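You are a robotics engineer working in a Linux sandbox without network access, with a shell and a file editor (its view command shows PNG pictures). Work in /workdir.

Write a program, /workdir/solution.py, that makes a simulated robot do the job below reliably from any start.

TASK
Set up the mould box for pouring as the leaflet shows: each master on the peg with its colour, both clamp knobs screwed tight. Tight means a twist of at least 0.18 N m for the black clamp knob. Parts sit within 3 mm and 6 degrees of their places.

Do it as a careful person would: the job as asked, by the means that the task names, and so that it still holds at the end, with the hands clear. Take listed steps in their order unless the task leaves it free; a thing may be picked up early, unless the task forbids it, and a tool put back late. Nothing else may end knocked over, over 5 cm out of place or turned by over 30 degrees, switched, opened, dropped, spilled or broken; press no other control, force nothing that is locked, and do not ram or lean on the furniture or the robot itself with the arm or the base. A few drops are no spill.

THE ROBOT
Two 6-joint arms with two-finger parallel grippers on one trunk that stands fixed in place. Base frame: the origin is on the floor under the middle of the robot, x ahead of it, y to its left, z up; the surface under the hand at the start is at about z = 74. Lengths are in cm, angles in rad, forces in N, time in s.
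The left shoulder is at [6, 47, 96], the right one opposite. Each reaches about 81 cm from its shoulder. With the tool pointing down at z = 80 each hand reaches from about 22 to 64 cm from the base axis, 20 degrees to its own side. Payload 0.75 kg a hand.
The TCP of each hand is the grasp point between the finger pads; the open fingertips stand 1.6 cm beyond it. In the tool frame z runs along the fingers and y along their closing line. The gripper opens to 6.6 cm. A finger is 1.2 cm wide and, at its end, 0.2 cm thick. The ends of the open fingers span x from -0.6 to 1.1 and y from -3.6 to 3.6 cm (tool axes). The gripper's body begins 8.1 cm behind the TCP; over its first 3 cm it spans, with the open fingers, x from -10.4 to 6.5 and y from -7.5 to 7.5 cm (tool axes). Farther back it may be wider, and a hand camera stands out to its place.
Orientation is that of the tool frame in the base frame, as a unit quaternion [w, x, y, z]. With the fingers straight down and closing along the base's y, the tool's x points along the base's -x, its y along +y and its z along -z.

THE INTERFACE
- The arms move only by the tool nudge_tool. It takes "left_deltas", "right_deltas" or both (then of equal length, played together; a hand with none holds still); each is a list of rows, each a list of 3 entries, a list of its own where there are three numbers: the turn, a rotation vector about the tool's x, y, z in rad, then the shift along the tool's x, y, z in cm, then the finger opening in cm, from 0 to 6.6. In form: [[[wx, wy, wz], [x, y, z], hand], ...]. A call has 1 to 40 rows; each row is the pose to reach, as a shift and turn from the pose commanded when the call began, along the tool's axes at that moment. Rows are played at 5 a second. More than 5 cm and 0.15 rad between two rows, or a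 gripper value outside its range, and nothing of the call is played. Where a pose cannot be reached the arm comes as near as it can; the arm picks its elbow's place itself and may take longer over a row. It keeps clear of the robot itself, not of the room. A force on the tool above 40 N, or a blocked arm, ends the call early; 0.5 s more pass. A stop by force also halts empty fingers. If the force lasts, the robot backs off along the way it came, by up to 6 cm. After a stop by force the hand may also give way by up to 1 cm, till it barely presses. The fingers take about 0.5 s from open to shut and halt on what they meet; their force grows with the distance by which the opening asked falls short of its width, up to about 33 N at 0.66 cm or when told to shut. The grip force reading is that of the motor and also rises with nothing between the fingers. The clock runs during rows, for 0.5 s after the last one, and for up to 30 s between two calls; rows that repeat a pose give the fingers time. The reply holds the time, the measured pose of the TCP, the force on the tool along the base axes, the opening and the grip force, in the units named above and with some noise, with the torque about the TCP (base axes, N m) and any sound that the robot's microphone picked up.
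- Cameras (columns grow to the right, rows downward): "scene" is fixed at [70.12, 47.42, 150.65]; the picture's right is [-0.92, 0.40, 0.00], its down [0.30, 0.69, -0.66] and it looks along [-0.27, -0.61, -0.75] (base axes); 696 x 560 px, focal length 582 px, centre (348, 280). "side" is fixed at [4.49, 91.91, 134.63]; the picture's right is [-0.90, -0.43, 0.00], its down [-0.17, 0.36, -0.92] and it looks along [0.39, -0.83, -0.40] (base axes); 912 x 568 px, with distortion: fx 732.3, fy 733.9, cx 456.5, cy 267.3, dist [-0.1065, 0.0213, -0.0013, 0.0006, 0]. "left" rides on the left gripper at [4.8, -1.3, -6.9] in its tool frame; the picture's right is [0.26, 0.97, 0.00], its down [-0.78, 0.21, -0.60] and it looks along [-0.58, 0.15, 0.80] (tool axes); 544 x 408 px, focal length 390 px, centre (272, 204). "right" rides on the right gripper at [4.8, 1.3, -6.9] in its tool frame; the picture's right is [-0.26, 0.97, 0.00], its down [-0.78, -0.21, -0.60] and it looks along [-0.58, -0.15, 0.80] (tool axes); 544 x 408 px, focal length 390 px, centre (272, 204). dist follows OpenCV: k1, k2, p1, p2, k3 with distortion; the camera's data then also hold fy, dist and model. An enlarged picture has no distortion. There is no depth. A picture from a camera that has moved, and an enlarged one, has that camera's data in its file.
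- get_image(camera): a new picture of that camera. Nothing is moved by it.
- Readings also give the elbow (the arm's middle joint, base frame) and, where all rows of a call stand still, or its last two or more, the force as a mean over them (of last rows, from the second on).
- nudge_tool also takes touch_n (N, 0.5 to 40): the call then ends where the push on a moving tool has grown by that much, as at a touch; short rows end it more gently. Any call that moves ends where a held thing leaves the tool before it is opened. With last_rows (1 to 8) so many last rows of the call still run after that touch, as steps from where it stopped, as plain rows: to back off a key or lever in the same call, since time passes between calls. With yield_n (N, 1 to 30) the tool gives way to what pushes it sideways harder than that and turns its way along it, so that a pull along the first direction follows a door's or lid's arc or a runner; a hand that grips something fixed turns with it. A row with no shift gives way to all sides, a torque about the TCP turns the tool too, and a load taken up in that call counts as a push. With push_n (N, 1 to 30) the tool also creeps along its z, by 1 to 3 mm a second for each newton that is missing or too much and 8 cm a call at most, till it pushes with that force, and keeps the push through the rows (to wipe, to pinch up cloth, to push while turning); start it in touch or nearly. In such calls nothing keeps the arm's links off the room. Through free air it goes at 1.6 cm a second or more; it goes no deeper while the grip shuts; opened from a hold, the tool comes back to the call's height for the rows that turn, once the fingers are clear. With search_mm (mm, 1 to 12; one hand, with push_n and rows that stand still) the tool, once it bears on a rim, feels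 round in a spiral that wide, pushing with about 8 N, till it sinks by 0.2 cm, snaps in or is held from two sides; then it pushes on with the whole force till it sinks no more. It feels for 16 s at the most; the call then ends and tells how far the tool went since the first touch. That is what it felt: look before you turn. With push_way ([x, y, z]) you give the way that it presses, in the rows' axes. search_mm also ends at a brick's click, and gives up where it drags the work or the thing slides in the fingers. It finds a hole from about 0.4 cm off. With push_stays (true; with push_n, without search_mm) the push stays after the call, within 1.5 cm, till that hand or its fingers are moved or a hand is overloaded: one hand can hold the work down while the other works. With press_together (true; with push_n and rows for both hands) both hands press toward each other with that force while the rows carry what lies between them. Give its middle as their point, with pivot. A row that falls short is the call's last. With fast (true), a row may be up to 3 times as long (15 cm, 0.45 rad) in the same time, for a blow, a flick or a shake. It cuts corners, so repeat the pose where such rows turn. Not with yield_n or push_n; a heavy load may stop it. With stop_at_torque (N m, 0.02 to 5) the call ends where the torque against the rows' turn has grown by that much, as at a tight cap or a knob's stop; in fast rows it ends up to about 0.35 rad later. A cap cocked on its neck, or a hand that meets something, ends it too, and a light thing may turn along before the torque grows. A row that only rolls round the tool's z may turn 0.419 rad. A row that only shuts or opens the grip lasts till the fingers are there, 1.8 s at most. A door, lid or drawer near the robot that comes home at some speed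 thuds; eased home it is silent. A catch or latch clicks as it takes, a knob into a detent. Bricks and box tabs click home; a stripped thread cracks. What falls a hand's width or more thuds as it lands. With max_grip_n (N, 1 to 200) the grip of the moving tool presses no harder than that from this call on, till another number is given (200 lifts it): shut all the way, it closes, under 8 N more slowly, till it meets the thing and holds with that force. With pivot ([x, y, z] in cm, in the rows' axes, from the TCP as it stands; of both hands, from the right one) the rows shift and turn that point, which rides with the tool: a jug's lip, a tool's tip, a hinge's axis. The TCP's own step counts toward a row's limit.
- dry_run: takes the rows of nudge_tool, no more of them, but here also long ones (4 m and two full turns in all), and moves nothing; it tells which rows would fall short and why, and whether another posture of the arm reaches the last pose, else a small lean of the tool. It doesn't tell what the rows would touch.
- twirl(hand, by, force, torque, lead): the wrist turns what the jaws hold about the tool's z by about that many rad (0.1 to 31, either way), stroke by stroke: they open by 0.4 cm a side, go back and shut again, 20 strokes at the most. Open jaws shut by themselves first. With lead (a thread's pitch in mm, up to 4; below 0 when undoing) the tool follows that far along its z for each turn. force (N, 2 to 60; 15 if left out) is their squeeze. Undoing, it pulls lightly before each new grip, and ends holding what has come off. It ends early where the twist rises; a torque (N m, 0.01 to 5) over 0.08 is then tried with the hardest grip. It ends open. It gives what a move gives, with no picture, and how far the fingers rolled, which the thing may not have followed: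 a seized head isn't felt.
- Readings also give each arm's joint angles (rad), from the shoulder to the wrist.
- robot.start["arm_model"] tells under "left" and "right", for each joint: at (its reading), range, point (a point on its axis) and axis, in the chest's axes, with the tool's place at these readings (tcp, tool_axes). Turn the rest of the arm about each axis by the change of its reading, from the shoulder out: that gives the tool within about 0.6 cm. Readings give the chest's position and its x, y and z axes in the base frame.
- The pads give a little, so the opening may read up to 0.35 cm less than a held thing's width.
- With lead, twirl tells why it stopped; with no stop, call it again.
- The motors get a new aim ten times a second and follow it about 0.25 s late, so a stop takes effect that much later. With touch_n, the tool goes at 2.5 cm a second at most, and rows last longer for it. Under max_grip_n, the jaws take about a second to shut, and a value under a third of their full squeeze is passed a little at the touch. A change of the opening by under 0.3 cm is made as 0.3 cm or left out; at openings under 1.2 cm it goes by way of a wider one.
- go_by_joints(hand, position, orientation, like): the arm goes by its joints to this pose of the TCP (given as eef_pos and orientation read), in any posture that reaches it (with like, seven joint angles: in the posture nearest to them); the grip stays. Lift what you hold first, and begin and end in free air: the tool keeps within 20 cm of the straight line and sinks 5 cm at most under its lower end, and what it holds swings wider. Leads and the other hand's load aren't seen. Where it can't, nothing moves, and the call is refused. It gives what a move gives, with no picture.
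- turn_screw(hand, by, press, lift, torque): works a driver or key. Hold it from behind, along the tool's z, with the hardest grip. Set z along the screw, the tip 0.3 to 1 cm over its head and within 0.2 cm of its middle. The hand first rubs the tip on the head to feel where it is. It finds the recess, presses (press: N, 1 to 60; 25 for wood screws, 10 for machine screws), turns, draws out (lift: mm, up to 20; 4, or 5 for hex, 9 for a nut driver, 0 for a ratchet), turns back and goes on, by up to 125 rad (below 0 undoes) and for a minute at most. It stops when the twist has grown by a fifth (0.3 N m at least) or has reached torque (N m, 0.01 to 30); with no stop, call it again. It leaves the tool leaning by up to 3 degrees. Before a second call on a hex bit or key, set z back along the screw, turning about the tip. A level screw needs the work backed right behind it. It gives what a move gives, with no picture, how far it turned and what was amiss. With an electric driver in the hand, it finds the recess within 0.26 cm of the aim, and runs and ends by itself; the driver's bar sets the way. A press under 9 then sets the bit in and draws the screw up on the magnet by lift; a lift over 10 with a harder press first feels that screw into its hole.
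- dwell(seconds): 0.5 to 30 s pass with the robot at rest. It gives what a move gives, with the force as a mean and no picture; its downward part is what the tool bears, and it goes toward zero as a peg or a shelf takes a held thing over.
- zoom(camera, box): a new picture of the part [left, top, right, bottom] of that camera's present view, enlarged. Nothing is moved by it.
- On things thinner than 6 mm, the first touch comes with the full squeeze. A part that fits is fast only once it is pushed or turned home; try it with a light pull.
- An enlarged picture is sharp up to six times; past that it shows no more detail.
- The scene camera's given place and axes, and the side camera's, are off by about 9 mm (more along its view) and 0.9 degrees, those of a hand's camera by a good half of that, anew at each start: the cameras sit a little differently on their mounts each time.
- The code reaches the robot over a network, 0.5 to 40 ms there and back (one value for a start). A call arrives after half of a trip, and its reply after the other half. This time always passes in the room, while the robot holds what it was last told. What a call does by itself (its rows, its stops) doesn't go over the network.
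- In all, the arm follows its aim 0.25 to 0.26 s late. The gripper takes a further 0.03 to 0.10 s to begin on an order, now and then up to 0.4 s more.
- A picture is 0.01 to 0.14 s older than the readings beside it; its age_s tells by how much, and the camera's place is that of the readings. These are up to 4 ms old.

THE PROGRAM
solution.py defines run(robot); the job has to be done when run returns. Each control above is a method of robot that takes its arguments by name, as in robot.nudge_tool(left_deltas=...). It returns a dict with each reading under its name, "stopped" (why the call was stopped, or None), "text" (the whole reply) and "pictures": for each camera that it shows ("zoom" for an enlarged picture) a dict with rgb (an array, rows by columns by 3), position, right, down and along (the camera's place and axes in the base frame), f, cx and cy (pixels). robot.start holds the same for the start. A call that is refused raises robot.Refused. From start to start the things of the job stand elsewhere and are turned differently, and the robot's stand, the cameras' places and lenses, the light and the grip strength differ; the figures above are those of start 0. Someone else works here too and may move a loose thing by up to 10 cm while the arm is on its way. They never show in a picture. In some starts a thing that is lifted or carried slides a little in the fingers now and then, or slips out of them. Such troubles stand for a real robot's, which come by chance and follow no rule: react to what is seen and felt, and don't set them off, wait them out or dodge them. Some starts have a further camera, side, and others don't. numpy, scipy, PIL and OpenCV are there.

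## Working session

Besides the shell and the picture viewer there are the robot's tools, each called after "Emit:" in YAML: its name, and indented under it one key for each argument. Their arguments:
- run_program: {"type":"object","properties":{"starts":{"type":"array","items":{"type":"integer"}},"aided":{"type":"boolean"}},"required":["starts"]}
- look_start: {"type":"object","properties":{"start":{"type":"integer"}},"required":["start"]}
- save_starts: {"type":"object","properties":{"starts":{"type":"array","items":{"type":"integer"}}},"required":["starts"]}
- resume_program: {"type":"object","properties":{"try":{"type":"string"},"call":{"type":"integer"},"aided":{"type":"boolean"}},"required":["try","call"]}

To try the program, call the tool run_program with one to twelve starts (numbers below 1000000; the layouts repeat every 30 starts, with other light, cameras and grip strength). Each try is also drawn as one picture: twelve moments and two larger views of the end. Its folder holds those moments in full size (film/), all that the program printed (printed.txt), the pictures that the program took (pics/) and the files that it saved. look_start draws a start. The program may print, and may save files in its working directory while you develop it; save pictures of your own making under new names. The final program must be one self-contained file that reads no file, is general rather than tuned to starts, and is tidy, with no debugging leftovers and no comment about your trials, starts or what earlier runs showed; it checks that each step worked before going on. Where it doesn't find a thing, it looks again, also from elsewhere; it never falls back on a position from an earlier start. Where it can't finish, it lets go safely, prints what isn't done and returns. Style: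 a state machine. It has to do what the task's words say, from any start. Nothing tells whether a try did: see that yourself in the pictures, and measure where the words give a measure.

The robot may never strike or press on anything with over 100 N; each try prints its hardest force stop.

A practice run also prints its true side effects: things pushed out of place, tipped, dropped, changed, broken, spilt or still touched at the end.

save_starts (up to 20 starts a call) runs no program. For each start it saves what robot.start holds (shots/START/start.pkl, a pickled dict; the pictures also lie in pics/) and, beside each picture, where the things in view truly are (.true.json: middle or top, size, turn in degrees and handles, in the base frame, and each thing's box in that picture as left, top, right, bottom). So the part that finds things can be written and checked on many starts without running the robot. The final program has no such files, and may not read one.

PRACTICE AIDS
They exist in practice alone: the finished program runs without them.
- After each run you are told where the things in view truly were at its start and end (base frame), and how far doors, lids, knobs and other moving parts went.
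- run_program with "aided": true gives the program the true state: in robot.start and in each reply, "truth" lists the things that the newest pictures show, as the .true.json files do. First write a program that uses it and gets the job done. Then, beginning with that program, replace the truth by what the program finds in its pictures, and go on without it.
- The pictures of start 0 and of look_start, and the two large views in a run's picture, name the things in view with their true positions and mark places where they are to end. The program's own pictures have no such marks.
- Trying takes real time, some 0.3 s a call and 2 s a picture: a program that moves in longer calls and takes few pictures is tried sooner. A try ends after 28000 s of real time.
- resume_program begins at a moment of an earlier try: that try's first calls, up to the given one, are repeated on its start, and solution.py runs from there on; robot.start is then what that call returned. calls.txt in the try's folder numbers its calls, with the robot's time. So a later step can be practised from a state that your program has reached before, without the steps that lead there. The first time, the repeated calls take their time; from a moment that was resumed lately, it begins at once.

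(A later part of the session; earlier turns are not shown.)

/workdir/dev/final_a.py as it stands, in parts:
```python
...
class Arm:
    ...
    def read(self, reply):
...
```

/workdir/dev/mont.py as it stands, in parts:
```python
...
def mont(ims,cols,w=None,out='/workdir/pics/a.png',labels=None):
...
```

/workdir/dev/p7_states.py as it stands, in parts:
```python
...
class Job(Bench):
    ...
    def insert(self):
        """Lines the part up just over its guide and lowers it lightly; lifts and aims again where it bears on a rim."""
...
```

```bash
cd /workdir && sed -n 1555,2025p solution.py
```

```text
THREAD = 38.0              # how far a knob turns from the thread's start to the cross
AIMS = [[(0, 0), (0, 0), (0, 1.3), (0, -1.3)],    # in each go, where to aim a part, in units of its play
        [(0, 0), (1.1, 0), (-1.1, 0), (0, 0)],
        [(0, 0), (0.6, 2.2), (-0.6, -2.2), (0, 0)]]
TIGHT, FIRM = 0.18, 0.37   # N m: the twist asked for, and the reading aimed at, which has the wrist's friction in it


class Job(Bench):
    """The state machine. Each state is a method that returns the next one; a Setback leads to recover."""

    def __init__(self, robot):
        super().__init__(robot)
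        self.calibrated = False
        self.hint, self.phantoms, self.doubted = None, [], []
        self.states = self.setbacks = 0
        self.worker = None
        self.tray_drawn = False
        self.troubles = Setback, robot.Refused, np.linalg.LinAlgError

    def advance(self, state):
        """Runs one state and returns the next. A step that takes too many states or setbacks is given up."""
        self.states += 1
        if self.states > 100 or self.setbacks > 9:
            return self.give_up()
        try:
            return state()
        except self.troubles as trouble:
            print('Setback:', trouble)
            return self.recover

    def prepare(self):
        """Finds where each camera sits on its hand."""
        for arm in self.arms.values():
            for x, y in ((33, 36), (32, 26), (27, 20)):
                self.travel(arm, tool((x, y * arm.sign, 94)))
                if arm.find_mount():
                    break
        return self.find_base

    def find_base(self):
        """Looks over the table for the base, first where it was last seen."""
        last = None if self.base is None else self.base[:2, 3]
        for spot in SPOTS if last is None else [last, *sorted(SPOTS, key=lambda s: norm(s - last))]:
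            view = self.overlook(spot)
            if view is None:
                continue
            fit = None if last is None else self.fit_base(view)
            fit = fit or search_base(view, self.assembly(), spot, [PLATFORM])
            if fit:
                self.base, self.base_known = level(fit.T, PLATE), True
                return self.bring_base
        raise Setback('the base is not to be seen')

    def bring_base(self):
        """Draws the box by a post, a wall or its cross to where the arms reach the places of the coming steps."""
        if self.misfit(self.base) < 0:
            return self.resume
        planned = self.base
        arm, grasp, width, way = self.plan_drag()
        self.park(self.other(arm))
        self.travel(arm, arm.within(back(planned @ grasp, 12)))
        self.learn(arm, anew=True)
        if norm(offset(self.base, planned)[:3]) > 3:
            return self.bring_base
        T = self.base @ grasp
        arm.move(back(T, 3.5), opening=width + 1.4)
        arm.move(T, speed=1.5)
        arm.grip(0, max_grip_n=200)
        if abs(arm.width + 0.05 - width) > 0.4:
            raise Setback('missed the grip on the box')
        try:
            arm.drag(shifted(T, way + (max(arm.T[2, 3] - T[2, 3], 0) + 0.1) * UP))
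        finally:
            self.base = level(arm.T @ inverse(grasp), PLATE)
        arm.grip(width + 1.4)
        arm.move(back(arm.T, 3), speed=1.5)
        self.travel(arm, arm.within(arm.aimed(self.base[:3, 3], tool(yaw=-arm.sign * 0.7), 30)))
        self.learn(arm, anew=True)
        if norm(offset(self.base, planned)[:2]) < 0.3 * norm(way):
            raise Setback('the box does not follow')
        return self.bring_base

    def resume(self):
        """Takes the job up where it stands."""
        if not self.calibrated:
            return self.calibrate
        if self.thing and self.thing.arm:
            return self.carry
        return self.revisit if self.thing and self.thing.placed else self.survey

    def calibrate(self):
        """Looks at the base from several sides with each hand, which tells the errors of the joints' readings."""
        self.calibration.forget_base()
        for arm in self.arms.values():
            self.park(self.other(arm))
            for yaw, distance, pitch, x, y in ((0, 26, 0, 0, 3), (1.57, 24, -0.35, -2, 0), (2.15, 28, 0.55, 0, 0)):
                point = self.base[:3, 3] + [x, y * arm.sign, 0]
                self.travel(arm, arm.within(arm.aimed(point, tool(yaw=-arm.sign * yaw, pitch=pitch), distance)))
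                self.learn(arm)
        self.calibrated, self.setbacks = True, 0
        return self.survey

    def survey(self):
        """Looks over the table, from the likeliest spot outward, till each part that is still to be fitted is found."""
        spots = TRAY_SPOTS if self.hint is None else [self.hint + step for step in ROUNDABOUT]
        spots = spots + sorted(SPOTS, key=lambda s: norm(s - (self.base[:2, 3] if self.hint is None else self.hint)))
        aside = 4 * min(self.setbacks, 1) * np.array([np.cos(2.4 * self.setbacks), np.sin(2.4 * self.setbacks)])
        for spot in spots:
            view = self.overlook(spot + aside) if self.missing() else None
            for kind in self.missing() if view else ():
                self.spot_parts(view, kind)
        self.hint = None
        if self.missing() and self.phantoms:
            self.hint, self.phantoms = self.phantoms[-1].T[:2, 3], []
            return self.survey
        return self.next_step

    def spot_parts(self, view, kind):
        """Notes the missing parts of a kind that a picture shows, except where one has just been sought in vain."""
        radius = 0.8 * KINDS[kind].half + 1.5
        fallen = self.setbacks and self.step is not None and kind == STEPS[self.step][0]
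        for point in seeds(view, MATERIALS[SHAPES[kind][0].material], radius, self.around()):
            on_plate = (np.abs(apply(inverse(self.base), point)) < BASE[0].high)[:2].all()
            point[2] = PLATE if on_plate else TRAY + (0.4 if fallen else 0.9) * (kind == 'cross')
            tilts = TILTS.get(kind, (0,)) if fallen else (0,)
            fit = kind in self.missing() and search(view, kind, point, radius, self.around(), tilts)
            if not fit or any(t.kind == kind and norm(offset(t.T, fit.T)[:2]) < 1.5 for t in self.phantoms):
                continue
            point[:2] = fit.T[:2, 3]
            rival = kind in LOOK_ALIKE and search(view, LOOK_ALIKE[kind], point, radius, self.around())
            if not (rival and rival.support > fit.support):
                self.loose.append(Thing(kind, fit.T))

    def next_step(self):
        """Turns to the first of the leaflet's steps that is still open."""
        self.thing = None
        self.step = next((k for k in range(len(STEPS)) if k not in self.done), None)
        if self.step is None:
            return self.finish
        if self.misfit(self.base) > 0:
            return self.bring_base
        things = [t for t in self.loose if t.kind == STEPS[self.step][0]]
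        if not things:
            self.loose = []
            raise Setback(f'the {STEPS[self.step][0]} is not to be seen')
        self.thing = min(things, key=lambda t: t.T[0, 3])
        return self.pick

    def forget(self, thing):
        """Forgets a part's place, which the next survey will look at first."""
        self.hint, self.thing = thing.body[1][:2, 3], None
        self.loose.remove(thing)

    def doubt(self, thing):
        """Forgets a part that a nearer look does not show. The second time at one spot, that spot is shunned."""
        if any(t.kind == thing.kind and norm(offset(t.T, thing.T)[:2]) < 2 for t in self.doubted):
            self.phantoms.append(thing)
        self.doubted.append(thing)
        self.forget(thing)

    def approach(self, thing, arm, over):
        """Looks at a part on the way to the pose over, given in its frame; tells whether it is still where it was."""
        planned, lookout = thing.T, self.lookout(arm, thing, arm.within(thing.T @ over))
        self.make_room(arm, planned @ over)
        for last in (False, True):
            self.travel(arm, lookout)
            if not self.see(arm, thing):
                self.in_vain.append(lookout)
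                self.doubt(thing)
                return False
            if norm(offset(thing.T, planned) * [1, 1, 1, 5, 5, 5]) > 1.8:
                return False
            self.travel(arm, arm.within(thing.T @ over), KINDS[thing.kind].width + 3)
            if self.see_close(arm, thing) or last:
                return True

    def take_hold(self, thing, arm, grasp, leaning):
        """Grips a part as planned; tells whether it was still there to be gripped so."""
        T = thing.T @ leaning @ grasp
        top = max(apply(thing.T, s.points)[:, 2].max() for s in SHAPES[thing.kind])
        clear = (top + 0.9 - apply(T, TIP)[2]) / -T[2, 2]
        self.missed.append(T)
        if not self.approach(thing, arm, back(leaning @ grasp, clear)):
            self.missed.pop()
            return False
        T, opening = thing.T @ leaning @ grasp, gape(thing.kind, grasp, leaning)
        arm.move(back(T, clear), opening=opening)
        arm.move(T, speed=1.2)
        arm.settle(T, 0.3, 1)
        if offset(T, arm.T)[:3] @ T[:3, 2] < 1:
            arm.grip(0, max_grip_n=200)
            if fits_grip(thing.kind, arm.width):
                self.missed.pop()
                return True
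            arm.grip(opening)
        arm.move(back(T, clear), speed=1.5)
        raise Setback(f'missed the {thing.kind}')

    def pick(self):
        """Grips the current part and lifts it out of its tray."""
        thing = self.thing
        plan = self.plan(thing)
        if plan is None and 'wall' in thing.kind and not self.tray_drawn:
            return self.draw_tray
        plan = plan or self.plan(thing, leans=(10, 13, 16))
        if plan is None:
            self.forget(thing)
            raise Setback(f'no grasp on the {thing.kind}')
        arm, grasp, leaning = plan
        self.seat, self.rise = STEPS[self.step][1], 0
        self.choose_seat(arm, grasp)
        if not self.take_hold(thing, *plan):
            return self.survey
        thing.taken_from, self.worker = arm.T, arm
        thing.arm, thing.held = arm, inverse(arm.T) @ thing.T @ leaning
        thing.held[1, 3] = 0
        arm.move(shifted(arm.T, 2.4 * UP), speed=0.8)
        arm.move(arm.within(shifted(arm.T, 3.7 * UP)), speed=1.5)
        if not self.holds():
            raise Setback(f'lost the {thing.kind}')
        return self.carry

    def draw_tray(self):
        """Draws the walls' tray a little nearer by another wall that stands in it, to bring a far wall in reach."""
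        far = self.thing
        walls = [t for t in self.loose if 'wall' in t.kind and t is not far and norm(offset(t.T, far.T)[:3]) < 16]
        walls.sort(key=lambda t: abs(offset(t.T, far.T)[:3] @ far.T[:3, 0]))
        wall, plan = next(((t, plan) for t in walls if (plan := self.plan(t, leans=(0, 4)))), (None, None))
        if plan is None:
            self.tray_drawn = True
            return self.pick
        if not self.take_hold(wall, *plan):
            return self.survey
        arm, start, across = plan[0], plan[0].T, wall.T[:3, 1]
        self.tray_drawn = True
        arm.drag(shifted(start, -TRAY_PULL * np.sign(across[0]) * across))
        for thing in (far, *walls):
            thing.T = shifted(thing.T, offset(arm.T, start)[:3] * [1, 1, 0])
        arm.grip(2.4)
        arm.move(arm.within(back(arm.T, 3.5)), speed=1.5)
        return self.pick

    def carry(self):
        """Takes the held part to over its seat, with the other hand's camera watching."""
        thing, kind, arm = self.thing, KINDS[self.thing.kind], self.thing.arm
        if self.misfit(self.base) > 1:
            return self.bring_base
        grasp = inverse(thing.held)
        if askew(thing.kind, grasp):
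            return self.stand_up
        self.choose_seat(arm, grasp)
        entering = self.base @ shifted(self.seat, kind.entry * UP)
        self.watch(arm, (SHAPES[thing.kind], entering), grasp, self.setbacks)
        self.travel(arm, self.raised(arm, self.goal(kind.entry + 1.5)))
        view = self.other(arm).look()
        view.fixed += [hand(arm.T, arm.width)]
        seen = self.see_base(view, [thing.body]).T
        if norm(offset(seen, self.base) * [1, 1, 0, 0, 0, 10]) > 1.5:
            self.base = level(seen, PLATE)
            return self.carry
        return self.insert

    def stand_up(self):
        """Sets a part that was picked up lying down on the free table, to take it afresh from there."""
        thing, arm = self.thing, self.thing.arm
        rests = self.rests(arm, thing.kind, inverse(thing.held))
        if not rests:
            raise Setback(f'no room to stand the {thing.kind} up')
        T = min(rests, key=lambda r: r[0])[1]
        self.make_room(arm, T)
        self.travel(arm, shifted(T, 1.5 * UP))
        arm.settle(shifted(T, 1.5 * UP), 0.3, 2)
        arm.move(T, speed=0.5)
        arm.settle(T, 0.25, 2)
        arm.slacken()
        thing.T, thing.arm = thing.body[1], None
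        if thing.T[2, 2] > np.cos(30 * DEG):
            thing.T = flat(*thing.T[:2, 3], TABLE)
        arm.grip(arm.width + 2.5)
        arm.move(back(arm.T, 4), speed=1.5)
        return self.pick

    def insert(self):
        """Lines the part up just over its guide and lowers it lightly; lifts and aims again where it bears on a rim."""
        thing, kind, arm = self.thing, KINDS[self.thing.kind], self.thing.arm
        for attempt in range(4):
            arm.move(self.goal(kind.entry + 1.5), speed=1.5)
            self.measure_held()
            aside = np.multiply(kind.play, AIMS[self.setbacks % len(AIMS)][attempt])
            for _ in range(3):
                arm.move(self.goal(kind.entry + 0.5, aside), speed=1.0)
                if 0.25 < self.progress()[2, 3] - kind.entry < 0.9:
                    break
            arm.trim(thing.held, self.goal(kind.entry, aside) @ thing.held, kind.play, kind.half)
            before = self.progress()
            arm.lower(before[2, 3] - kind.entry + 0.75, 4)
            for _ in range(2):
                if self.progress()[2, 3] > kind.entry - 0.55 and arm.bearing < 4.5:
                    arm.lower(0.35, 2)
            self.measure_held()
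            if 0.12 < kind.entry - self.heights().max() < 0.35 and arm.bearing < 9:
                arm.lower(0.45, 2)
                self.measure_held()
            depth = kind.entry - self.heights().max()
            if depth >= (0.35 if arm.bearing < 8 else 0.65) and norm(self.progress()[:2, 3]) < 0.5:
                return self.seat_part
        raise Setback(f'the {thing.kind} does not go in')

    def measure_held(self):
        thing = self.thing
        if not (self.holds() and self.measure(thing.arm)):
            raise Setback(f'the {thing.kind} is not to be seen in the hand')

    def seat_part(self):
        """Lets the part down to its seat and, if it went there, lets go of it."""
        thing, arm = self.thing, self.worker
        if thing.kind != 'knob':
            arm.move(self.goal(self.rise), speed=0.6)
        arm.slacken()
        halfway = (KINDS[thing.kind].entry + self.rise) / 2
        if thing.kind != 'knob' and self.measure(arm) and not self.sits(halfway + 0.1):
            raise Setback(f'the {thing.kind} is stuck')
        thing.arm, thing.T, thing.placed = None, self.base @ self.seat, True
        if thing.kind == 'knob':
            return self.screw
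        roomy = (more for more in (2.4, 1.9, 1.4, 1.1) if clearance([hand(arm.T, arm.width + more)], self.box()) > 0.15)
        arm.grip(arm.width + next(roomy, 0.8))
        arm.move(shifted(arm.T, 5 * UP), speed=1.5)
        return self.check

    def check(self):
        """Looks whether the part sits in its place. If looks from several sides deny it, it is taken up again."""
        thing, seen = self.thing, self.measure(self.worker)
        if thing.turned > 2 * np.pi:
            # A knob on its thread stays there. If it came tight too high up, it is tried once more.
            high = seen and not self.sits(0.25)
            if thing.tightened < (2 if high else 1):
                return self.screw
            if high:
                print('A knob is tight, but seems to sit too high.')
            return self.tick_off
        if seen and self.sits(1.2 if thing.kind == 'knob' else 0.5 if KINDS[thing.kind].half else 0.4):
            return self.screw if thing.kind == 'knob' else self.tick_off
        thing.doubts += 1
        if thing.doubts >= (2 if seen else 3):
            thing.placed, thing.doubts = False, 0
            if not seen:
                self.forget(thing)
        raise Setback(f'the {thing.kind} is not to be seen in its place')

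    def tick_off(self):
        """Counts the current step as done."""
        self.loose.remove(self.thing)
        self.done.add(self.step)
        self.states = self.setbacks = 0
        self.phantoms, self.doubted, self.in_vain = [], [], []
        return self.next_step

    def screw(self):
        """Runs the knob down stroke by stroke, with a light grip, till the twist rises at the thread's end."""
        thing, arm = self.thing, self.worker
        if thing.turned > 4 * THREAD:
            raise Setback('the knob does not come tight')
        for _ in range(9):
            self.take_knob(-2.85, 11)
            start, count = arm.rolled, int((2.85 - arm.rolled) / 0.13)
            turns = [pose(TIP) @ flat(0, 0, 0, 0.13 * k) @ pose(-TIP) for k in range(1, count + 1)]
            arm.move(*(arm.T @ T for T in turns), speed=4, stop_at_torque=0.1)
            thing.turned += max(arm.rolled - start, 2)
            if arm.stopped and thing.turned > THREAD / 2:
                break
        return self.tighten

    def take_knob(self, rolled, force):
        """Lets go of the knob, rolls the hand to this angle and grips again, centred on the rod."""
        arm = self.worker
        arm.grip(KNOB_GAPE)
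        arm.roll(rolled - arm.rolled)
        rise = 0.6 * max(1 - self.thing.turned / THREAD, 0)
        self.thing.T = self.base @ shifted(self.seat, rise * UP)
        arm.skew *= 0.7
        self.sight(arm)
        if self.misfit(self.base) > 0.6:
            raise Setback('the box has drifted')
        arm.settle(tool(apply(self.base @ self.seat, (0.55 + 0.7 * rise) * UP), yaw_of(arm.T) + np.pi), 0.15, 3)
        arm.grip(0, max_grip_n=force)
        if abs(arm.width - 2.75) > 0.3:
            raise Setback('a bad grip on the knob')

    def tighten(self):
        """Turns the knob home with the hardest grip, and tries it again from fresh grips."""
        arm, peaks = self.worker, []
        while len(peaks) < 3 or (min(peaks[-2:]) < FIRM and len(peaks) < 6):
            self.take_knob(GRIPS[len(peaks) % 3], 200)
            peaks.append(self.wring())
            if peaks[-1] < TIGHT:
                return self.screw
        if np.median(peaks[-3:]) < TIGHT + 0.08:
            raise Setback('the fingers slip on the knob')
        arm.grip(KNOB_GAPE)
        arm.move(shifted(arm.T, 4 * UP), speed=1.5)
        self.thing.tightened += 1
        return self.check

    def wring(self):
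        """Turns in small steps till the twist is firm or the fingers have passed a lobe; returns the highest twist."""
        arm, start, peak = self.worker, self.worker.rolled, 0.0
        for _ in range(45):
            arm.roll(np.clip((FIRM + 0.08 - arm.twist) / 7, 0.018, 0.05))
            peak = max(peak, arm.twist)
            if peak > FIRM or arm.rolled - start > (1.1 if peak > TIGHT - 0.05 else 0.4):
                break
        arm.slacken()
        return peak

    def revisit(self):
        """Brings both hands back to a part that was let go in its place."""
        thing, arm = self.thing, self.worker
        over = tool(apply(self.base, self.seat[:3, 3] * [1, 1, 0]) + 10.5 * UP, -arm.sign * (0.7 + thing.doubts % 2))
        self.watch(arm, thing.body, inverse(thing.T) @ over, self.setbacks)
        self.travel(arm, arm.within(over), KNOB_GAPE)
        return self.check

    def recover(self):
        """Brings both hands back into free air; a part that has left the fingers is looked for where it was last."""
        thing = self.thing
        self.setbacks += 1
        if thing and thing.arm and not self.holds():
            thing.T, thing.arm = thing.body[1], None
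            thing.placed = norm(self.progress()[:2, 3]) < 1
            if not thing.placed:
                self.forget(thing)
        self.withdraw()
        return self.bring_base if self.base_known else self.find_base

    def withdraw(self):
        """Lifts the hands straight up, opening an empty one a little first, and parks them."""
        for arm in self.arms.values():
            if lowest([hand(arm.T, arm.width)]) < CRUISE - 0.5:
                if not self.load(arm):
                    arm.grip(max(arm.width, 0.6) + 0.8)
                arm.move(self.raised(arm, arm.T), speed=1.5)
        for arm in sorted(self.arms.values(), key=lambda a: -a.sign * a.T[1, 3]):
            self.park(arm)

    def give_up(self):
        """Sets a held part down where it was taken from, and draws the hands back."""
        thing = self.thing
        with contextlib.suppress(*self.troubles):
            if thing and thing.arm:
                arm = thing.arm
                self.make_room(arm, thing.taken_from)
                self.travel(arm, arm.within(shifted(thing.taken_from, 3 * UP)))
                arm.move(shifted(thing.taken_from, 0.2 * UP), speed=0.8)
                thing.arm = None
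        with contextlib.suppress(*self.troubles):
            self.withdraw()
        print('Not done:', ', '.join(kind for k, (kind, _) in enumerate(STEPS) if k not in self.done))
        return None

    def finish(self):
        self.withdraw()
        print('The mould box is set up.')
        return None


def run(robot):
    job = Job(robot)
    state = job.prepare
    while state:
        state = job.advance(state)
```

```bash
cd /workdir && awk '$2>440 && $2<1330' runs/049_start103/calls.txt | awk '{k=$3; if(k!=p){printf "\n%s %s %s", $1,$2,k; n=1} else {printf "."}; p=k}' | head -300
```

```text
333 440.9 s.......................................................................................................................................................................................................................................................................................................................................................................................................................................................................................................................................................................................................................................................................................................................................................................................................................................................
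```

```bash
cd /workdir && awk '$2>480 && $2<1330' runs/049_start103/calls.txt | awk '{k=$4; if(k!="nudge_tool"){printf "%s %s %s | ", $1,$2,k}}' | fold -w 220; ls runs/049_start103/pics | head -5; ls runs/049_start103/pics | wc -l; sed -n 670,830p solution.py
```

```text
368 481.2 get_image | 370 484.8 get_image | 373 487.0 get_image | 382 501.6 get_image | 384 502.6 zoom | 385 502.6 get_image | 394 511.2 zoom | 395 511.2 get_image | 399 516.3 zoom | 400 516.3 get_image | 408 536.5 zoom 
| 409 536.5 get_image | 416 555.3 zoom | 417 555.4 get_image | 426 577.8 zoom | 427 577.8 get_image | 436 598.3 zoom | 437 598.3 get_image | 443 619.2 zoom | 444 619.3 get_image | 450 637.5 zoom | 451 637.5 get_image | 4
60 658.0 zoom | 461 658.0 get_image | 466 667.8 zoom | 467 667.9 get_image | 507 700.6 zoom | 508 700.6 get_image | 526 715.8 zoom | 527 715.9 get_image | 562 760.2 zoom | 563 760.2 get_image | 566 764.2 zoom | 567 764.3
 get_image | 575 774.0 zoom | 576 774.1 get_image | 605 797.2 zoom | 606 797.3 get_image | 635 820.5 zoom | 636 820.6 get_image | 674 867.2 zoom | 675 867.3 get_image | 678 871.4 zoom | 679 871.4 get_image | 687 880.5 zo
om | 688 880.5 get_image | 728 912.5 zoom | 729 912.5 get_image | 772 960.7 zoom | 773 960.7 get_image | 776 964.9 zoom | 777 965.0 get_image | 785 974.3 zoom | 786 974.3 get_image | 808 998.4 zoom | 809 998.5 get_image 
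| 826 1014.4 zoom | 827 1014.5 get_image | 871 1048.4 zoom | 872 1048.4 get_image | 916 1087.1 zoom | 917 1087.2 get_image | 952 1117.5 zoom | 953 1117.5 get_image | 984 1159.7 zoom | 985 1159.7 get_image | 988 1167.0 zo
om | 989 1167.0 get_image | 995 1175.4 zoom | 996 1175.4 get_image | 1007 1187.7 zoom | 1008 1187.8 get_image | 1028 1204.4 zoom | 1029 1204.4 get_image | 1068 1250.7 zoom | 1069 1250.8 get_image | 1072 1254.9 zoom | 107
3 1254.9 get_image | 1081 1264.2 zoom | 1082 1264.2 get_image | 1094 1274.8 zoom | 1095 1274.8 get_image | 1132 1304.4 zoom | 1133 1304.5 get_image | 1150 1318.2 zoom | 1151 1318.2 get_image | 1153 1326.8 get_image | 115
6 1329.0 get_image | 000_left.json
000_left.png
000_right.json
000_right.png
000_scene.json
502
    def within(self, T):
        """The pose, drawn toward the shoulder as far as needed to be in reach."""
        for _ in range(60):
            if self.chain.stretch(T) < Chain.SPAN - 0.05:
                break
            T = shifted(T, 0.3 * unit((self.chain.shoulder - T[:3, 3]) * [1, 1, 0]))
        return T

    def aimed(self, point, T, distance):
        """The tool, turned like T, where its camera sees a point that far off between the open fingers."""
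        eye = self.mount[:3, 3]
        return shifted(T, point - apply(T, eye + distance * unit([-4.8, -eye[1], 9.5])))

    def play(self, aims, opening=None, pressing=False, **options):
        """Commands these joint angles, one row each. lag is how far the command leads the joints."""
        self.opening = self.opening if opening is None else float(np.clip(opening, 0, 6.6))
        aims = list(self.spaced([self.q + self.lag, *aims]))
        for first in range(0, len(aims), 40):
            part = aims[first:first + 40]
            origin = inverse(self.chain.forward(self.q + self.lag)[0])
            steps = [origin @ self.chain.forward(aim)[0] for aim in part]
            rows = [[rotvec(S[:3, :3]).tolist(), S[:3, 3].tolist(), self.opening] for S in steps]
            self.read(self.robot.nudge_tool(**{self.side + '_deltas': rows}, **options))
            self.lag = part[-1] - self.q
            if self.stopped:
                self.lag = np.zeros(6)
                if 'torque' in self.stopped:
                    return
                raise Setback(self.stopped)
            if self.blocked or not pressing:
                self.lag = np.clip(self.lag, -1.2 * self.SLACK, 1.2 * self.SLACK)

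    def spaced(self, aims):
        """All but the first of these joint angles, with more in between where a step is too long for a row."""
        for a, b in zip(aims, aims[1:]):
            d = offset(self.chain.forward(b)[0], self.chain.forward(a)[0])
            count = int(max(norm(d[:3]) / 4.6, norm(d[3:]) / 0.14)) + 1
            yield from np.linspace(a, b, count + 1)[1:]

    def follow(self, path, opening=None, **options):
        """Goes through these joint angles, each command leading by the joint's slack."""
        aims, last, lag = [], self.q, self.lag
        for q in path:
            way = np.clip((q - last) / (0.3 * self.SLACK), -1, 1)
            lag = np.clip(lag + np.abs(way) * (np.sign(way) * 0.9 * self.SLACK - lag), -self.SLACK, self.SLACK)
            aims.append(q + lag)
            last = q
        self.play(aims, opening, **options)

    def line(self, *poses, speed=3.0):
        """Joint angles along straight lines through these poses; speed is in cm a row."""
        path, q, T = [], self.q + self.zero, self.T
        for goal in poses:
            if self.chain.stretch(goal) > Chain.SPAN + 0.7:
                raise Setback('a pose is out of reach')
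            d = offset(goal, T)
            count = int(max(norm(d[:3]) / speed, norm(d[3:]) / (0.035 * speed))) + 1
            for k in range(1, count + 1):
                q = self.chain.near(moved(T, d * k / count), q)
                path.append(q - self.zero)
            T = goal
        return path

    def move(self, *poses, speed=3.0, opening=None, **options):
        self.follow(self.line(*poses, speed=speed), opening, **options)

    def swing(self, T, opening=None, speed=3.6):
        """Goes to a pose by the joints, starting and ending gently."""
        way = self.joints(T) - self.q
        poses = [self.chain.forward(self.q + way * s)[0] for s in np.linspace(0, 1, 13)]
        steps = np.array([offset(a, b) for a, b in zip(poses, poses[1:])])
        count = int(12 * max(np.linalg.norm(steps[:, :3], axis=1).max() / speed,
                             np.linalg.norm(steps[:, 3:], axis=1).max() / 0.125)) + 1
        pace = np.r_[0.5, np.ones(count), 0.6, 0.25] if count > 2 else np.ones(count)
        self.follow([self.q + way * s for s in np.cumsum(pace) / pace.sum()], opening)
        if norm(offset(T, self.T)[:3]) > 3:
            raise Setback('the arm fell short')

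    def settle(self, T, tolerance=0.12, tries=4):
        for _ in range(tries):
            d = offset(T, self.T)
            if norm(d[:3]) < tolerance and norm(d[3:]) < 0.7 * DEG:
                return
            self.move(T)

    def grip(self, opening, **options):
        self.play([self.q + self.lag], opening, pressing=True, **options)

    def drag(self, T):
        """Draws a gripped thing over the table to a pose of the tool."""
        aim, tolerance = T, np.clip(0.3 * norm(offset(T, self.T)[:2]), 0.5, 1.2)
        for _ in range(3):
            self.move(aim, speed=1.2, pressing=True)
            short = offset(T, self.T) * [1, 1, 0, 0, 0, 1]
            if norm(short[:2]) < tolerance and abs(short[5]) < 0.08:
                break
            aim = moved(aim, 0.6 * np.clip(short, [-3, -3, 0, 0, 0, -0.2], [3, 3, 0, 0, 0, 0.2]))
        self.slacken()

    def slacken(self):
        """Takes back the command to where the joints are, so that the hand stays put when it lets go."""
        self.play([self.q + self.lag / 2, self.q])

    def trim(self, held, goal, play, half, tries=14):
        """Lines a held part up, so that lowering the shoulder alone takes it to its goal within the given play.

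        The turn about the upright counts by what it shifts at the distance half from the part's middle.
        """
        weight = np.zeros((4, 6))
        weight[:2, :3] = goal[:3, :2].T / np.array(play)[:, None]
        weight[2, 2], weight[3, 5] = 1000, half / play[1]
        for _ in range(tries):
            X, J = self.chain.forward(self.q + self.zero)
            part = X @ held
            J[:3] += np.cross(J[3:].T, part[:3, 3] - X[:3, 3]).T
            J, error = weight @ J, weight @ offset(goal, part)
            left = error - J[:, 1] * error[2] / J[2, 1]
            if np.hypot(left[0], abs(left[1]) + abs(left[3])) < 0.6:
                break
            # The waist moves smoothly and the wrist in jerks, so the wrist is used only where needed.
            for joints in ([0, 1], [0, 1, 4], [0, 1, 5], [0, 1, 4, 5]):
                need = np.zeros(6)
                need[joints] = np.linalg.lstsq(J[:, joints], error, rcond=None)[0]
                left = error - J @ need
                if np.hypot(left[0], abs(left[1]) + abs(left[3])) < 0.45:
                    break
            need[1] = 0
            way = np.sign(need)
            lead = np.maximum(way * self.lag + np.minimum(np.abs(need), 0.12 * DEG), np.abs(need) + 0.7 * self.SLACK)
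            self.play([self.q + np.where(np.abs(need) > 0.015 * DEG, way * lead, 0.5 * self.lag)], pressing=True)

    def lower(self, depth, rows=3):
        """Lowers the tool by the shoulder alone; the other joints stay stuck."""
        lever = self.chain.forward(self.q)[1][2, 1]
        way = np.array([0, -np.sign(lever), 0, 0, 0, 0])
        lag = np.where(way != 0, way * np.maximum(way * self.lag, self.SLACK), 0.3 * self.lag)
        self.play([self.q + lag + way * depth / abs(lever) * k / rows for k in range(1, rows + 1)], pressing=True)

    def roll(self, angle):
        """Turns the tool about its own axis; the other joints stay stuck."""
        count = int(abs(angle) / 0.41) + 1
        rows = [[[0, 0, angle * k / count], [0, 0, 0], self.opening] for k in range(1, count + 1)]
        aim = self.q + self.lag + np.array([0, 0, 0, 0, 0, self.chain.sense * angle])
        self.read(self.robot.nudge_tool(**{self.side + '_deltas': rows}))
        self.lag = np.zeros(6) if self.stopped or self.blocked else aim - self.q
        if self.stopped:
            raise Setback(self.stopped)

    @property
    def rolled(self):
        """How far the tool is turned clockwise from the middle of its range."""
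        return self.chain.sense * self.q[5]

    @property
    def twist(self):
        """The torque that resists a clockwise turn of the tool."""
        return -float(np.dot(self.reply[self.side + '_ft_torque'], self.chain.forward(self.q)[0][:3, 2]))

    @property
    def bearing(self):
        """The upward force on the tool."""
```

```bash
cd /workdir && cat dev/mk.sh; cat dev/fin.py; cat dev/d_debug.py | head -220
```

```text
#!/bin/bash
# mk.sh [RUN CALL [STATE]] ; EXTRA=file
cd /workdir/dev; cat p0_head.py p1_solid.py p2_shapes.py p3_vision.py p4_arm.py p5_grasp.py p5b_find.py p6_job.py p7_states.py d_debug.py $EXTRA > ../solution.py
if [ -n "$1" ]; then echo "RESUME = '$(ls /workdir/runs/$1*/s$(printf %04d $2).pkl)', ${3:-None}" >> ../solution.py; fi
python3 -m py_compile ../solution.py
import re,sys
parts='p0_head p1_solid p2_shapes p3_vision p4_arm p5_grasp p5b_find p6_job p7_states'.split()
s='\n\n\n'.join(open(f'/workdir/dev/{p}.py').read().strip('\n') for p in parts)+'\n'
s=''.join(l for l in s.splitlines(True) if not l.rstrip().endswith('#D'))
s=re.sub(r'\n{3,}(?=    )','\n\n',s); s=re.sub(r'\n{4,}','\n\n\n',s)
open(sys.argv[1] if len(sys.argv)>1 else '/workdir/solution.py','w').write(s)
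import pickle, time
np.set_printoptions(precision=2, suppress=True, linewidth=220)
CLOCK = [0.0, 0, 0]; LAGS = []
def note(*a):
    with open('log.txt', 'a') as f:
        print(f'{CLOCK[0]:6.1f}', *[round(float(x), 3) if isinstance(x, (float, np.floating)) else x for x in a], file=f)
def show(name, view, bodies=(), extra=None):
    CLOCK[1] += 1
    im = np.clip(view.rgb, 0, 255).astype(np.uint8)[:, :, ::-1].copy()
    bodies = list(bodies)
    for k, (S, T) in enumerate(bodies):
        o = Outline(view, S, T, bodies[:k] + bodies[k + 1:], spacing=6)
        if not len(o.points) or k > 3: continue
        o.search(3); g, m, _ = o.match(T, 1.2)
        for u, gg, mm in zip(o.pixel, g, m):
            cv2.circle(im, tuple(np.round(u * 8).astype(int)), 7, (0, 255, 0) if abs(gg) < 1.5 and mm > .08 else (255, 0, 255), -1, cv2.LINE_AA, 3)
    f = f'v{CLOCK[1]:03d}_{name.replace(" ", "_")}'
    cv2.imwrite(f + '.jpg', im, [cv2.IMWRITE_JPEG_QUALITY, 90])
    d = {k: v for k, v in view.__dict__.items() if k not in ('rgb', 'fixed', 'logs', 'hidden')}
    pickle.dump(dict(view=d, rgb=view.rgb.astype(np.uint8), poses=[T for S, T in bodies], extra=extra,
                     fixed=[([(s.material, s.points, s.weight) for s in S], T) for S, T in view.fixed]), open(f + '.pkl', 'wb'))
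class Spy:
    def __init__(self, robot):
        self.seen = {}; self.robot = robot; self.start = robot.start; self.Refused = robot.Refused; self.truth = robot.start.get('truth'); CLOCK[0] = robot.start.get('time', 0)
    def __getattr__(self, name):
        def call(**k):
            r = getattr(self.robot, name)(**k); CLOCK[2] += 1
            if r.get('time') is not None: CLOCK[0] = r['time']
            if r.get('truth'): self.truth = r['truth']
            if r.get('stopped'): note('STOPPED', name, r['stopped'])
            for line in r.get('text', '').split('\n'):
                if not line.startswith(('left_', 'right_', 'time', 'chest', 'stop', 'stops')) and 'joints allow' not in line and name not in ('zoom', 'get_image') and line.strip(): note('TEXT', line[:400])
            return r
        return call
    def true(self, name, i=0):
        if not self.truth: return np.eye(4)
        self.get_image(camera='scene')
        t = [t for t in self.truth if all(w in t['name'] for w in name.split())]
        if not t: return np.eye(4)
        t = t[i]
        return flat(*t['centre'][:2], t['foot_top_z'][0] + 1.4 * (name == 'base'), t['yaw'] * DEG)
    def all(self):
        self.get_image(camera='scene'); out = []
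        for t in self.truth:
            self.seen[t['name'] + str(sum(u['name'] == t['name'] for u in out))] = t; out.append(t)
        return [(k, flat(*t['centre'][:2], t['foot_top_z'][0], t['yaw'] * DEG)) for t in out for k in KINDS if all(w in t['name'] for w in k.split())]
    def nearest(self, kind, T):
        c = apply(T, middle(kind)); t = min((t for t in self.truth or [] if all(w in t['name'] for w in kind.split())), key=lambda t: norm(t['centre'] - c), default=None)
        return t and (t['centre'] - c, t.get('size'))
    def miss(self, kind, seat):
        if not self.truth: return None
        A = self.all(); t = [t for t in self.truth if 'base' in t['name']]
        if not t: return None
        t = t[0]; S = flat(*t['centre'][:2], PLATE, t['yaw'] * DEG) @ seat
        return min((pr(inverse(S) @ T) for k, T in A if k == kind), key=lambda d: norm(d[:3]), default=None)
def debug_robot(robot):
    global ROBOT
    ROBOT = Spy(robot); return ROBOT
def debug_save(state):
    note(f'== {state.__name__} call {CLOCK[2]} cpu {time.process_time():.0f} v{CLOCK[1] + 1}')
def pr(T): return np.r_[T[:3, 3], rotvec(T[:3, :3]) / DEG]
def po(A, B): return offset(A, B) * [1, 1, 1, 57.3, 57.3, 57.3]
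```

```bash
cd /workdir && ls runs/049_start103/pics | grep png | sed -n 95,190p | tr '\n' ' '; cat runs/049_start103/calls.txt | sed -n 1,5p; cat dev/mont.py
```

```text
1398_right.png 139_zoom.png 1407_left.png 1409_zoom.png 140_left.png 1410_right.png 1422_zoom.png 1423_right.png 1426_zoom.png 1427_right.png 1430_zoom.png 1431_right.png 144_zoom.png 145_left.png 148_zoom.png 149_left.png 153_zoom.png 154_left.png 157_left.png 160_left.png 163_left.png 166_left.png 168_left.png 171_left.png 181_right.png 183_zoom.png 184_left.png 189_zoom.png 190_left.png 193_zoom.png 194_left.png 197_zoom.png 198_left.png 201_left.png 205_left.png 215_right.png 217_zoom.png 218_left.png 224_zoom.png 225_left.png 228_zoom.png 229_left.png 233_zoom.png 234_left.png 237_left.png 240_left.png 251_right.png 253_zoom.png 254_left.png 263_zoom.png 264_left.png 266_zoom.png 267_left.png 269_zoom.png 270_left.png 274_zoom.png 275_left.png 278_zoom.png 280_left.png 283_zoom.png 284_left.png 287_left.png 291_left.png 301_right.png 303_zoom.png 304_left.png 311_zoom.png 312_left.png 315_zoom.png 316_left.png 319_zoom.png 320_left.png 324_left.png 327_left.png 336_right.png 338_zoom.png 339_left.png 348_zoom.png 349_left.png 352_zoom.png 353_left.png 356_zoom.png 357_left.png 359_right.png 362_right.png 373_left.png 375_zoom.png 376_right.png 382_zoom.png 383_right.png 387_zoom.png 388_right.png 391_zoom.png 392_right.png 395_left.png 408_left.png 1 2.5 s nudge_tool
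2 2.5 s get_image
3 8.0 s nudge_tool
4 8.1 s get_image
5 12.7 s nudge_tool
import sys,cv2,numpy as np,glob
def mont(ims,cols,w=None,out='/workdir/pics/a.png',labels=None):
    ims=[cv2.imread(i) if isinstance(i,str) else i for i in ims]
    w=w or ims[0].shape[1]; h=int(w*ims[0].shape[0]/ims[0].shape[1])
    o=[]
    for k,i in enumerate(ims):
        s=min(w/i.shape[1],h/i.shape[0]); r=cv2.resize(i,(int(i.shape[1]*s),int(i.shape[0]*s)),interpolation=cv2.INTER_AREA if s<1 else cv2.INTER_CUBIC)
        c=np.zeros((h,w,3),np.uint8); c[:r.shape[0],:r.shape[1]]=r
        if labels: cv2.putText(c,str(labels[k]),(3,14),0,0.5,(0,0,255),1)
        o.append(c)
    while len(o)%cols:o.append(o[0]*0)
    cv2.imwrite(out,np.vstack([np.hstack(o[i:i+cols]) for i in range(0,len(o),cols)]))
if __name__=='__main__':
    f=sys.argv[3:]; mont(f,int(sys.argv[1]),int(sys.argv[2]),labels=[x[-28:] for x in f])
```

```bash
cd /workdir && python3 - <<'E'
import glob,re,sys
sys.path.insert(0,'dev')
from mont import mont
fs=sorted(glob.glob('runs/049_start103/pics/*_zoom.png'),key=lambda f:int(f.split('/')[-1].split('_')[0]))
fs=[f for f in fs if int(f.split('/')[-1].split('_')[0])>400]
print(len(fs),[f.split('/')[-1][:-9] for f in fs])
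import json
print(open(fs[0][:-4]+'.json').read()[:600])
mont(fs[:48],8,240,labels=[f.split('/')[-1] for f in fs[:48]])
E
```

```text
59 ['424', '435', '440', '450', '458', '469', '479', '487', '494', '505', '511', '553', '572', '609', '614', '623', '653', '684', '724', '728', '737', '779', '824', '828', '837', '861', '879', '925', '970', '1007', '1040', '1044', '1051', '1063', '1084', '1125', '1129', '1138', '1151', '1190', '1208', '1225', '1237', '1242', '1252', '1261', '1270', '1280', '1287', '1294', '1303', '1312', '1342', '1370', '1392', '1409', '1422', '1426', '1430']
{"position": [31.59, 25.83, 102.05], "right": [0.9936, -0.096, -0.0593], "down": [-0.0034, -0.551, 0.8346], "along": [-0.1129, -0.829, -0.5477], "f": 624.7, "cx": 244.6, "cy": 298.4, "age_s": 0.076}
```

View /workdir/pics/a.png

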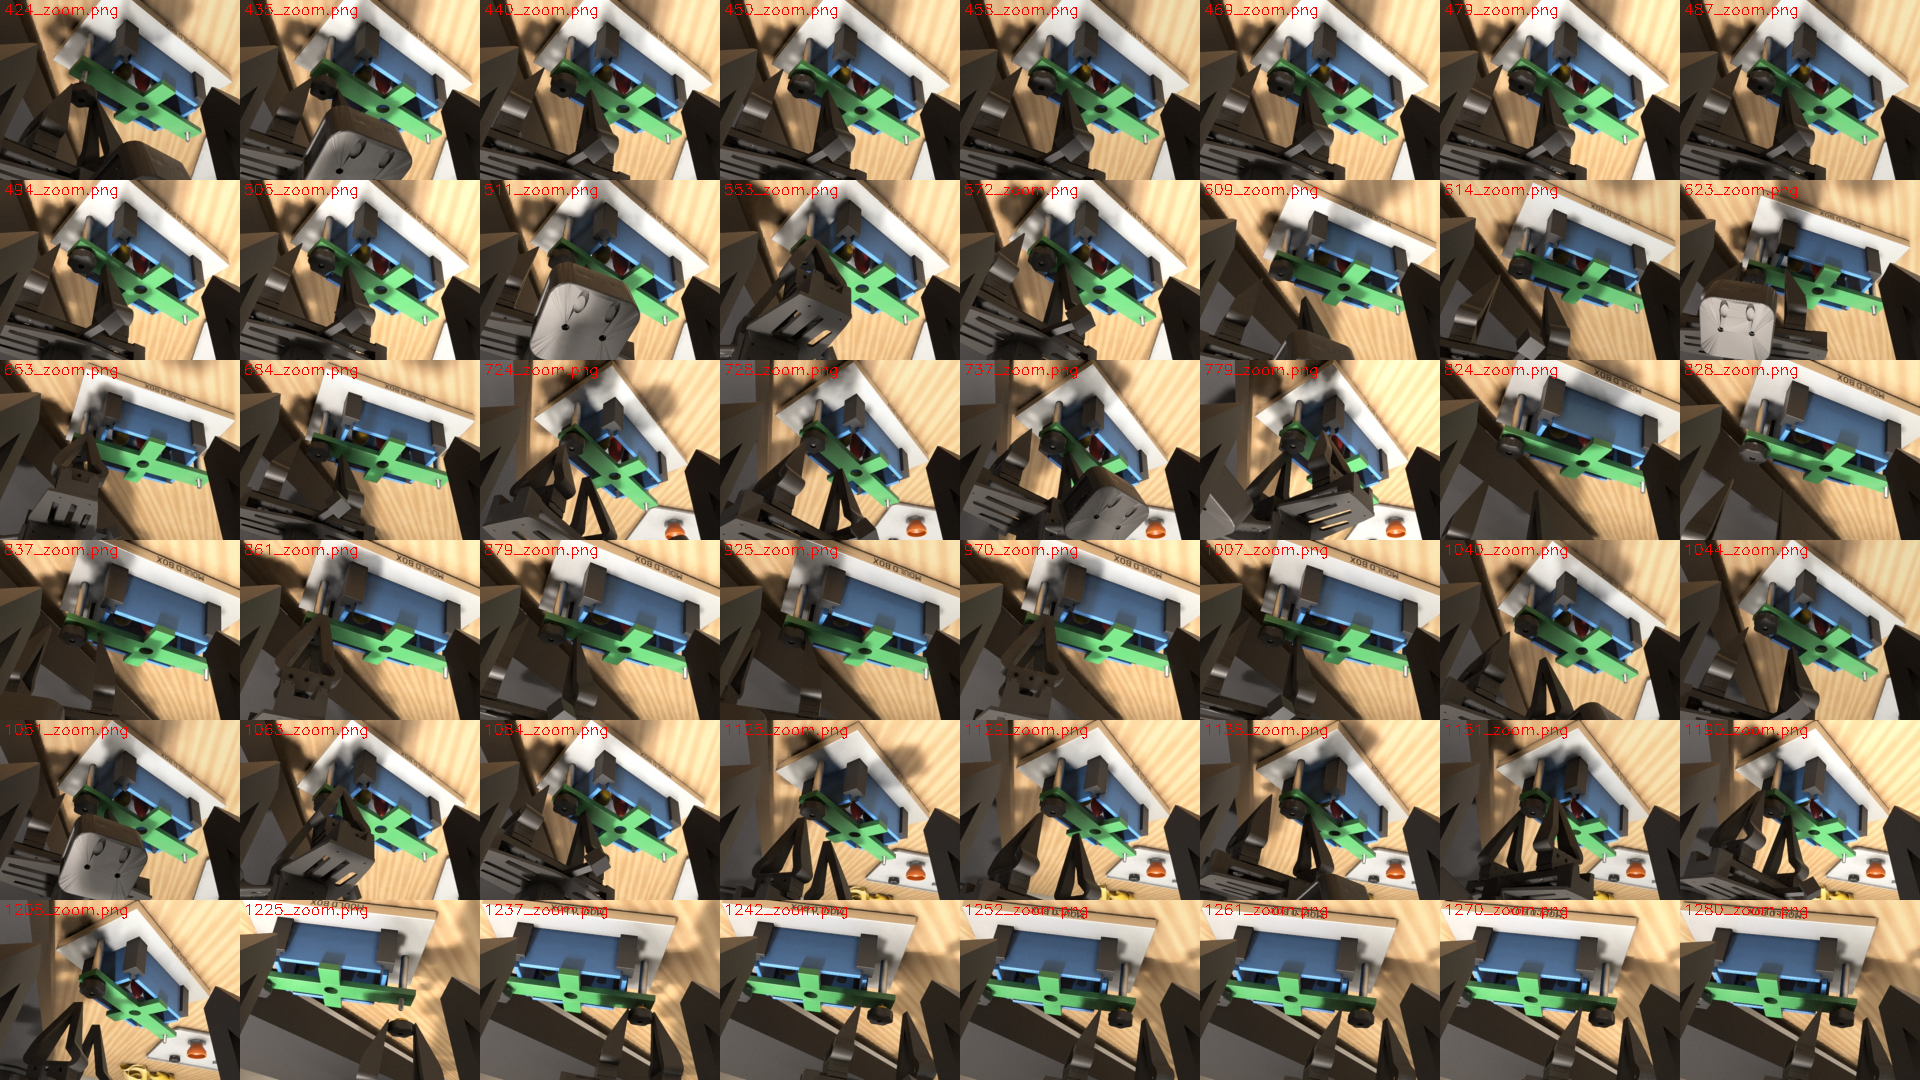

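```bash
cd /workdir && grep -n "#D" dev/p7_states.py | tail -30; sed -n '/def screw/,/def revisit/p' dev/p7_states.py; grep -h -E "peak|wring|tighten" runs/048_start9[0-3]/log.txt | cut -c1-260 | head -40; grep -n "GRIPS\|KNOB_GAPE" solution.py | head
```

```text
35:            note('SETBACK', trouble)  #D
58:                show('base', view, [(BASE, fit.T)])  #D
69:        note('drag', arm.side, pr(self.base)[[0, 1, 5]], self.misfit(self.base), 'tip', apply(grasp, TIP), grasp[2, 2], 'by', way)  #D
79:        note('handle width', arm.width, po(arm.T, T))  #D
111:        note('zero', [a.zero / DEG for a in self.arms.values()], pr(self.base), pr(ROBOT.true('base')))  #D
124:            if view: show('survey', view, [t.body for t in self.loose[::-1]])  #D
146:                note('FOUND', kind, pr(fit.T), 'true', ROBOT.nearest(kind, fit.T))  #D
196:        note('plan', thing.kind, arm.side, 'tip', apply(grasp, TIP), 'way', grasp[:3, 2], 'lean', pr(leaning)[3], arm.chain.stretch(T))  #D
205:        note('at grasp', po(arm.T, T))  #D
208:            note('width', arm.width)  #D
269:        note('seat', pr(self.seat), self.rise)  #D
294:        note('STAND', pr(thing.body[1]), po(arm.T, T), arm.T[2, 2], arm.reply[arm.side + '_force'])  #D
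318:                    note('  again', pr(self.progress()), arm.reply[arm.side + '_force'])  #D
320:            note('PECK', thing.kind, attempt, aside, pr(before), '->', pr(self.progress()), arm.reply[arm.side + '_force'])  #D
324:                note('  deeper', pr(self.progress()), arm.reply[arm.side + '_force'])  #D
335:        note('SEEN', pr(self.progress()), 'depth', KINDS[thing.kind].entry - self.heights(), 'true', ROBOT.miss(thing.kind, self.seat))  #D
342:        note('home', pr(self.progress()), arm.reply[arm.side + '_force'])  #D
346:            note('STUCK', pr(self.progress()), self.heights(), 'true', ROBOT.miss(thing.kind, self.seat))  #D
353:        note('released', arm.opening)  #D
360:        note('CHECK', thing.kind, seen, pr(self.progress()), self.heights(), 'true', ROBOT.miss(thing.kind, self.seat))  #D
397:            self.rep('turned')  #D
402:    def rep(self, tag):  #D
403:        arm = self.worker; k = inverse(arm.T) @ self.base @ self.seat; m = ROBOT.miss('knob', self.seat)  #D
404:        note(tag, 'rod', k[:3, 3], 'w', arm.width, 'twist', arm.twist, 'roll', arm.rolled, 'turned', self.thing.turned, 'true', None if m is None else m[[2, 5]], pr(ROBOT.true('base'))[[0, 1, 5]])  #D
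428:            self.rep(f'wrung {peaks[-1]:.2f}')  #D
441:        trace = []  #D
444:            trace.append(round(100 * arm.twist))  #D
448:        note('trace', *trace)  #D
504:    robot = debug_robot(robot)  #D
508:        debug_save(state)  #D
    def screw(self):
        """Runs the knob down stroke by stroke, with a light grip, till the twist rises at the thread's end."""
        thing, arm = self.thing, self.worker
        if thing.turned > 4 * THREAD:
            raise Setback('the knob does not come tight')
        for _ in range(9):
            self.take_knob(-2.85, 11)
            start, count = arm.rolled, int((2.85 - arm.rolled) / 0.13)
            turns = [pose(TIP) @ flat(0, 0, 0, 0.13 * k) @ pose(-TIP) for k in range(1, count + 1)]
            arm.move(*(arm.T @ T for T in turns), speed=4, stop_at_torque=0.1)
            thing.turned += max(arm.rolled - start, 2)
            self.rep('turned')  #D
            if arm.stopped and thing.turned > THREAD / 2:
                break
        return self.tighten

    def rep(self, tag):  #D
        arm = self.worker; k = inverse(arm.T) @ self.base @ self.seat; m = ROBOT.miss('knob', self.seat)  #D
        note(tag, 'rod', k[:3, 3], 'w', arm.width, 'twist', arm.twist, 'roll', arm.rolled, 'turned', self.thing.turned, 'true', None if m is None else m[[2, 5]], pr(ROBOT.true('base'))[[0, 1, 5]])  #D

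    def take_knob(self, rolled, force):
        """Lets go of the knob, rolls the hand to this angle and grips again, centred on the rod."""
        arm = self.worker
        arm.grip(KNOB_GAPE)
        arm.roll(rolled - arm.rolled)
        rise = 0.6 * max(1 - self.thing.turned / THREAD, 0)
        self.thing.T = self.base @ shifted(self.seat, rise * UP)
        arm.skew *= 0.7
        self.sight(arm)
        if self.misfit(self.base) > 0.6:
            raise Setback('the box has drifted')
        arm.settle(tool(apply(self.base @ self.seat, (0.55 + 0.7 * rise) * UP), yaw_of(arm.T) + np.pi), 0.15, 3)
        arm.grip(0, max_grip_n=force)
        if abs(arm.width - 2.75) > 0.3:
            raise Setback('a bad grip on the knob')

    def tighten(self):
        """Turns the knob home with the hardest grip, and tries it again from fresh grips."""
        arm, peaks = self.worker, []
        while len(peaks) < 3 or (min(peaks[-2:]) < FIRM and len(peaks) < 6):
            self.take_knob(GRIPS[len(peaks) % 3], 200)
            peaks.append(self.wring())
            self.rep(f'wrung {peaks[-1]:.2f}')  #D
            if peaks[-1] < TIGHT:
                return self.screw
        if np.median(peaks[-3:]) < TIGHT + 0.08:
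            raise Setback('the fingers slip on the knob')
        arm.grip(KNOB_GAPE)
        arm.move(shifted(arm.T, 4 * UP), speed=1.5)
        self.thing.tightened += 1
        return self.check

    def wring(self):
        """Turns in small steps till the twist is firm or the fingers have passed a lobe; returns the highest twist."""
        arm, start, peak = self.worker, self.worker.rolled, 0.0
        trace = []  #D
        for _ in range(45):
            arm.roll(np.clip((FIRM + 0.08 - arm.twist) / 7, 0.018, 0.05))
            trace.append(round(100 * arm.twist))  #D
            peak = max(peak, arm.twist)
            if peak > FIRM or arm.rolled - start > (1.1 if peak > TIGHT - 0.05 else 0.4):
                break
        note('trace', *trace)  #D
        arm.slacken()
        return peak

    def revisit(self):
1192.7 == tighten call 742 cpu 323 v256
1445.9 == tighten call 912 cpu 344 v279
 718.4 == tighten call 507 cpu 131 v161
 963.4 == tighten call 705 cpu 150 v183
 692.3 == tighten call 521 cpu 109 v166
 910.6 == tighten call 673 cpu 130 v188
 671.7 == tighten call 489 cpu 118 v157
 898.2 == tighten call 646 cpu 135 v180
1553:KNOB_GAPE = 5.2            # the opening at which the fingers roll round a knob
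1554:GRIPS = (0.2, -1.2, -2.6)  # rolls of the hand that meet the knob's lobes in three different ways
1931:        arm.grip(KNOB_GAPE)
1948:            self.take_knob(GRIPS[len(peaks) % 3], 200)
1954:        arm.grip(KNOB_GAPE)
1975:        self.travel(arm, arm.within(over), KNOB_GAPE)
```

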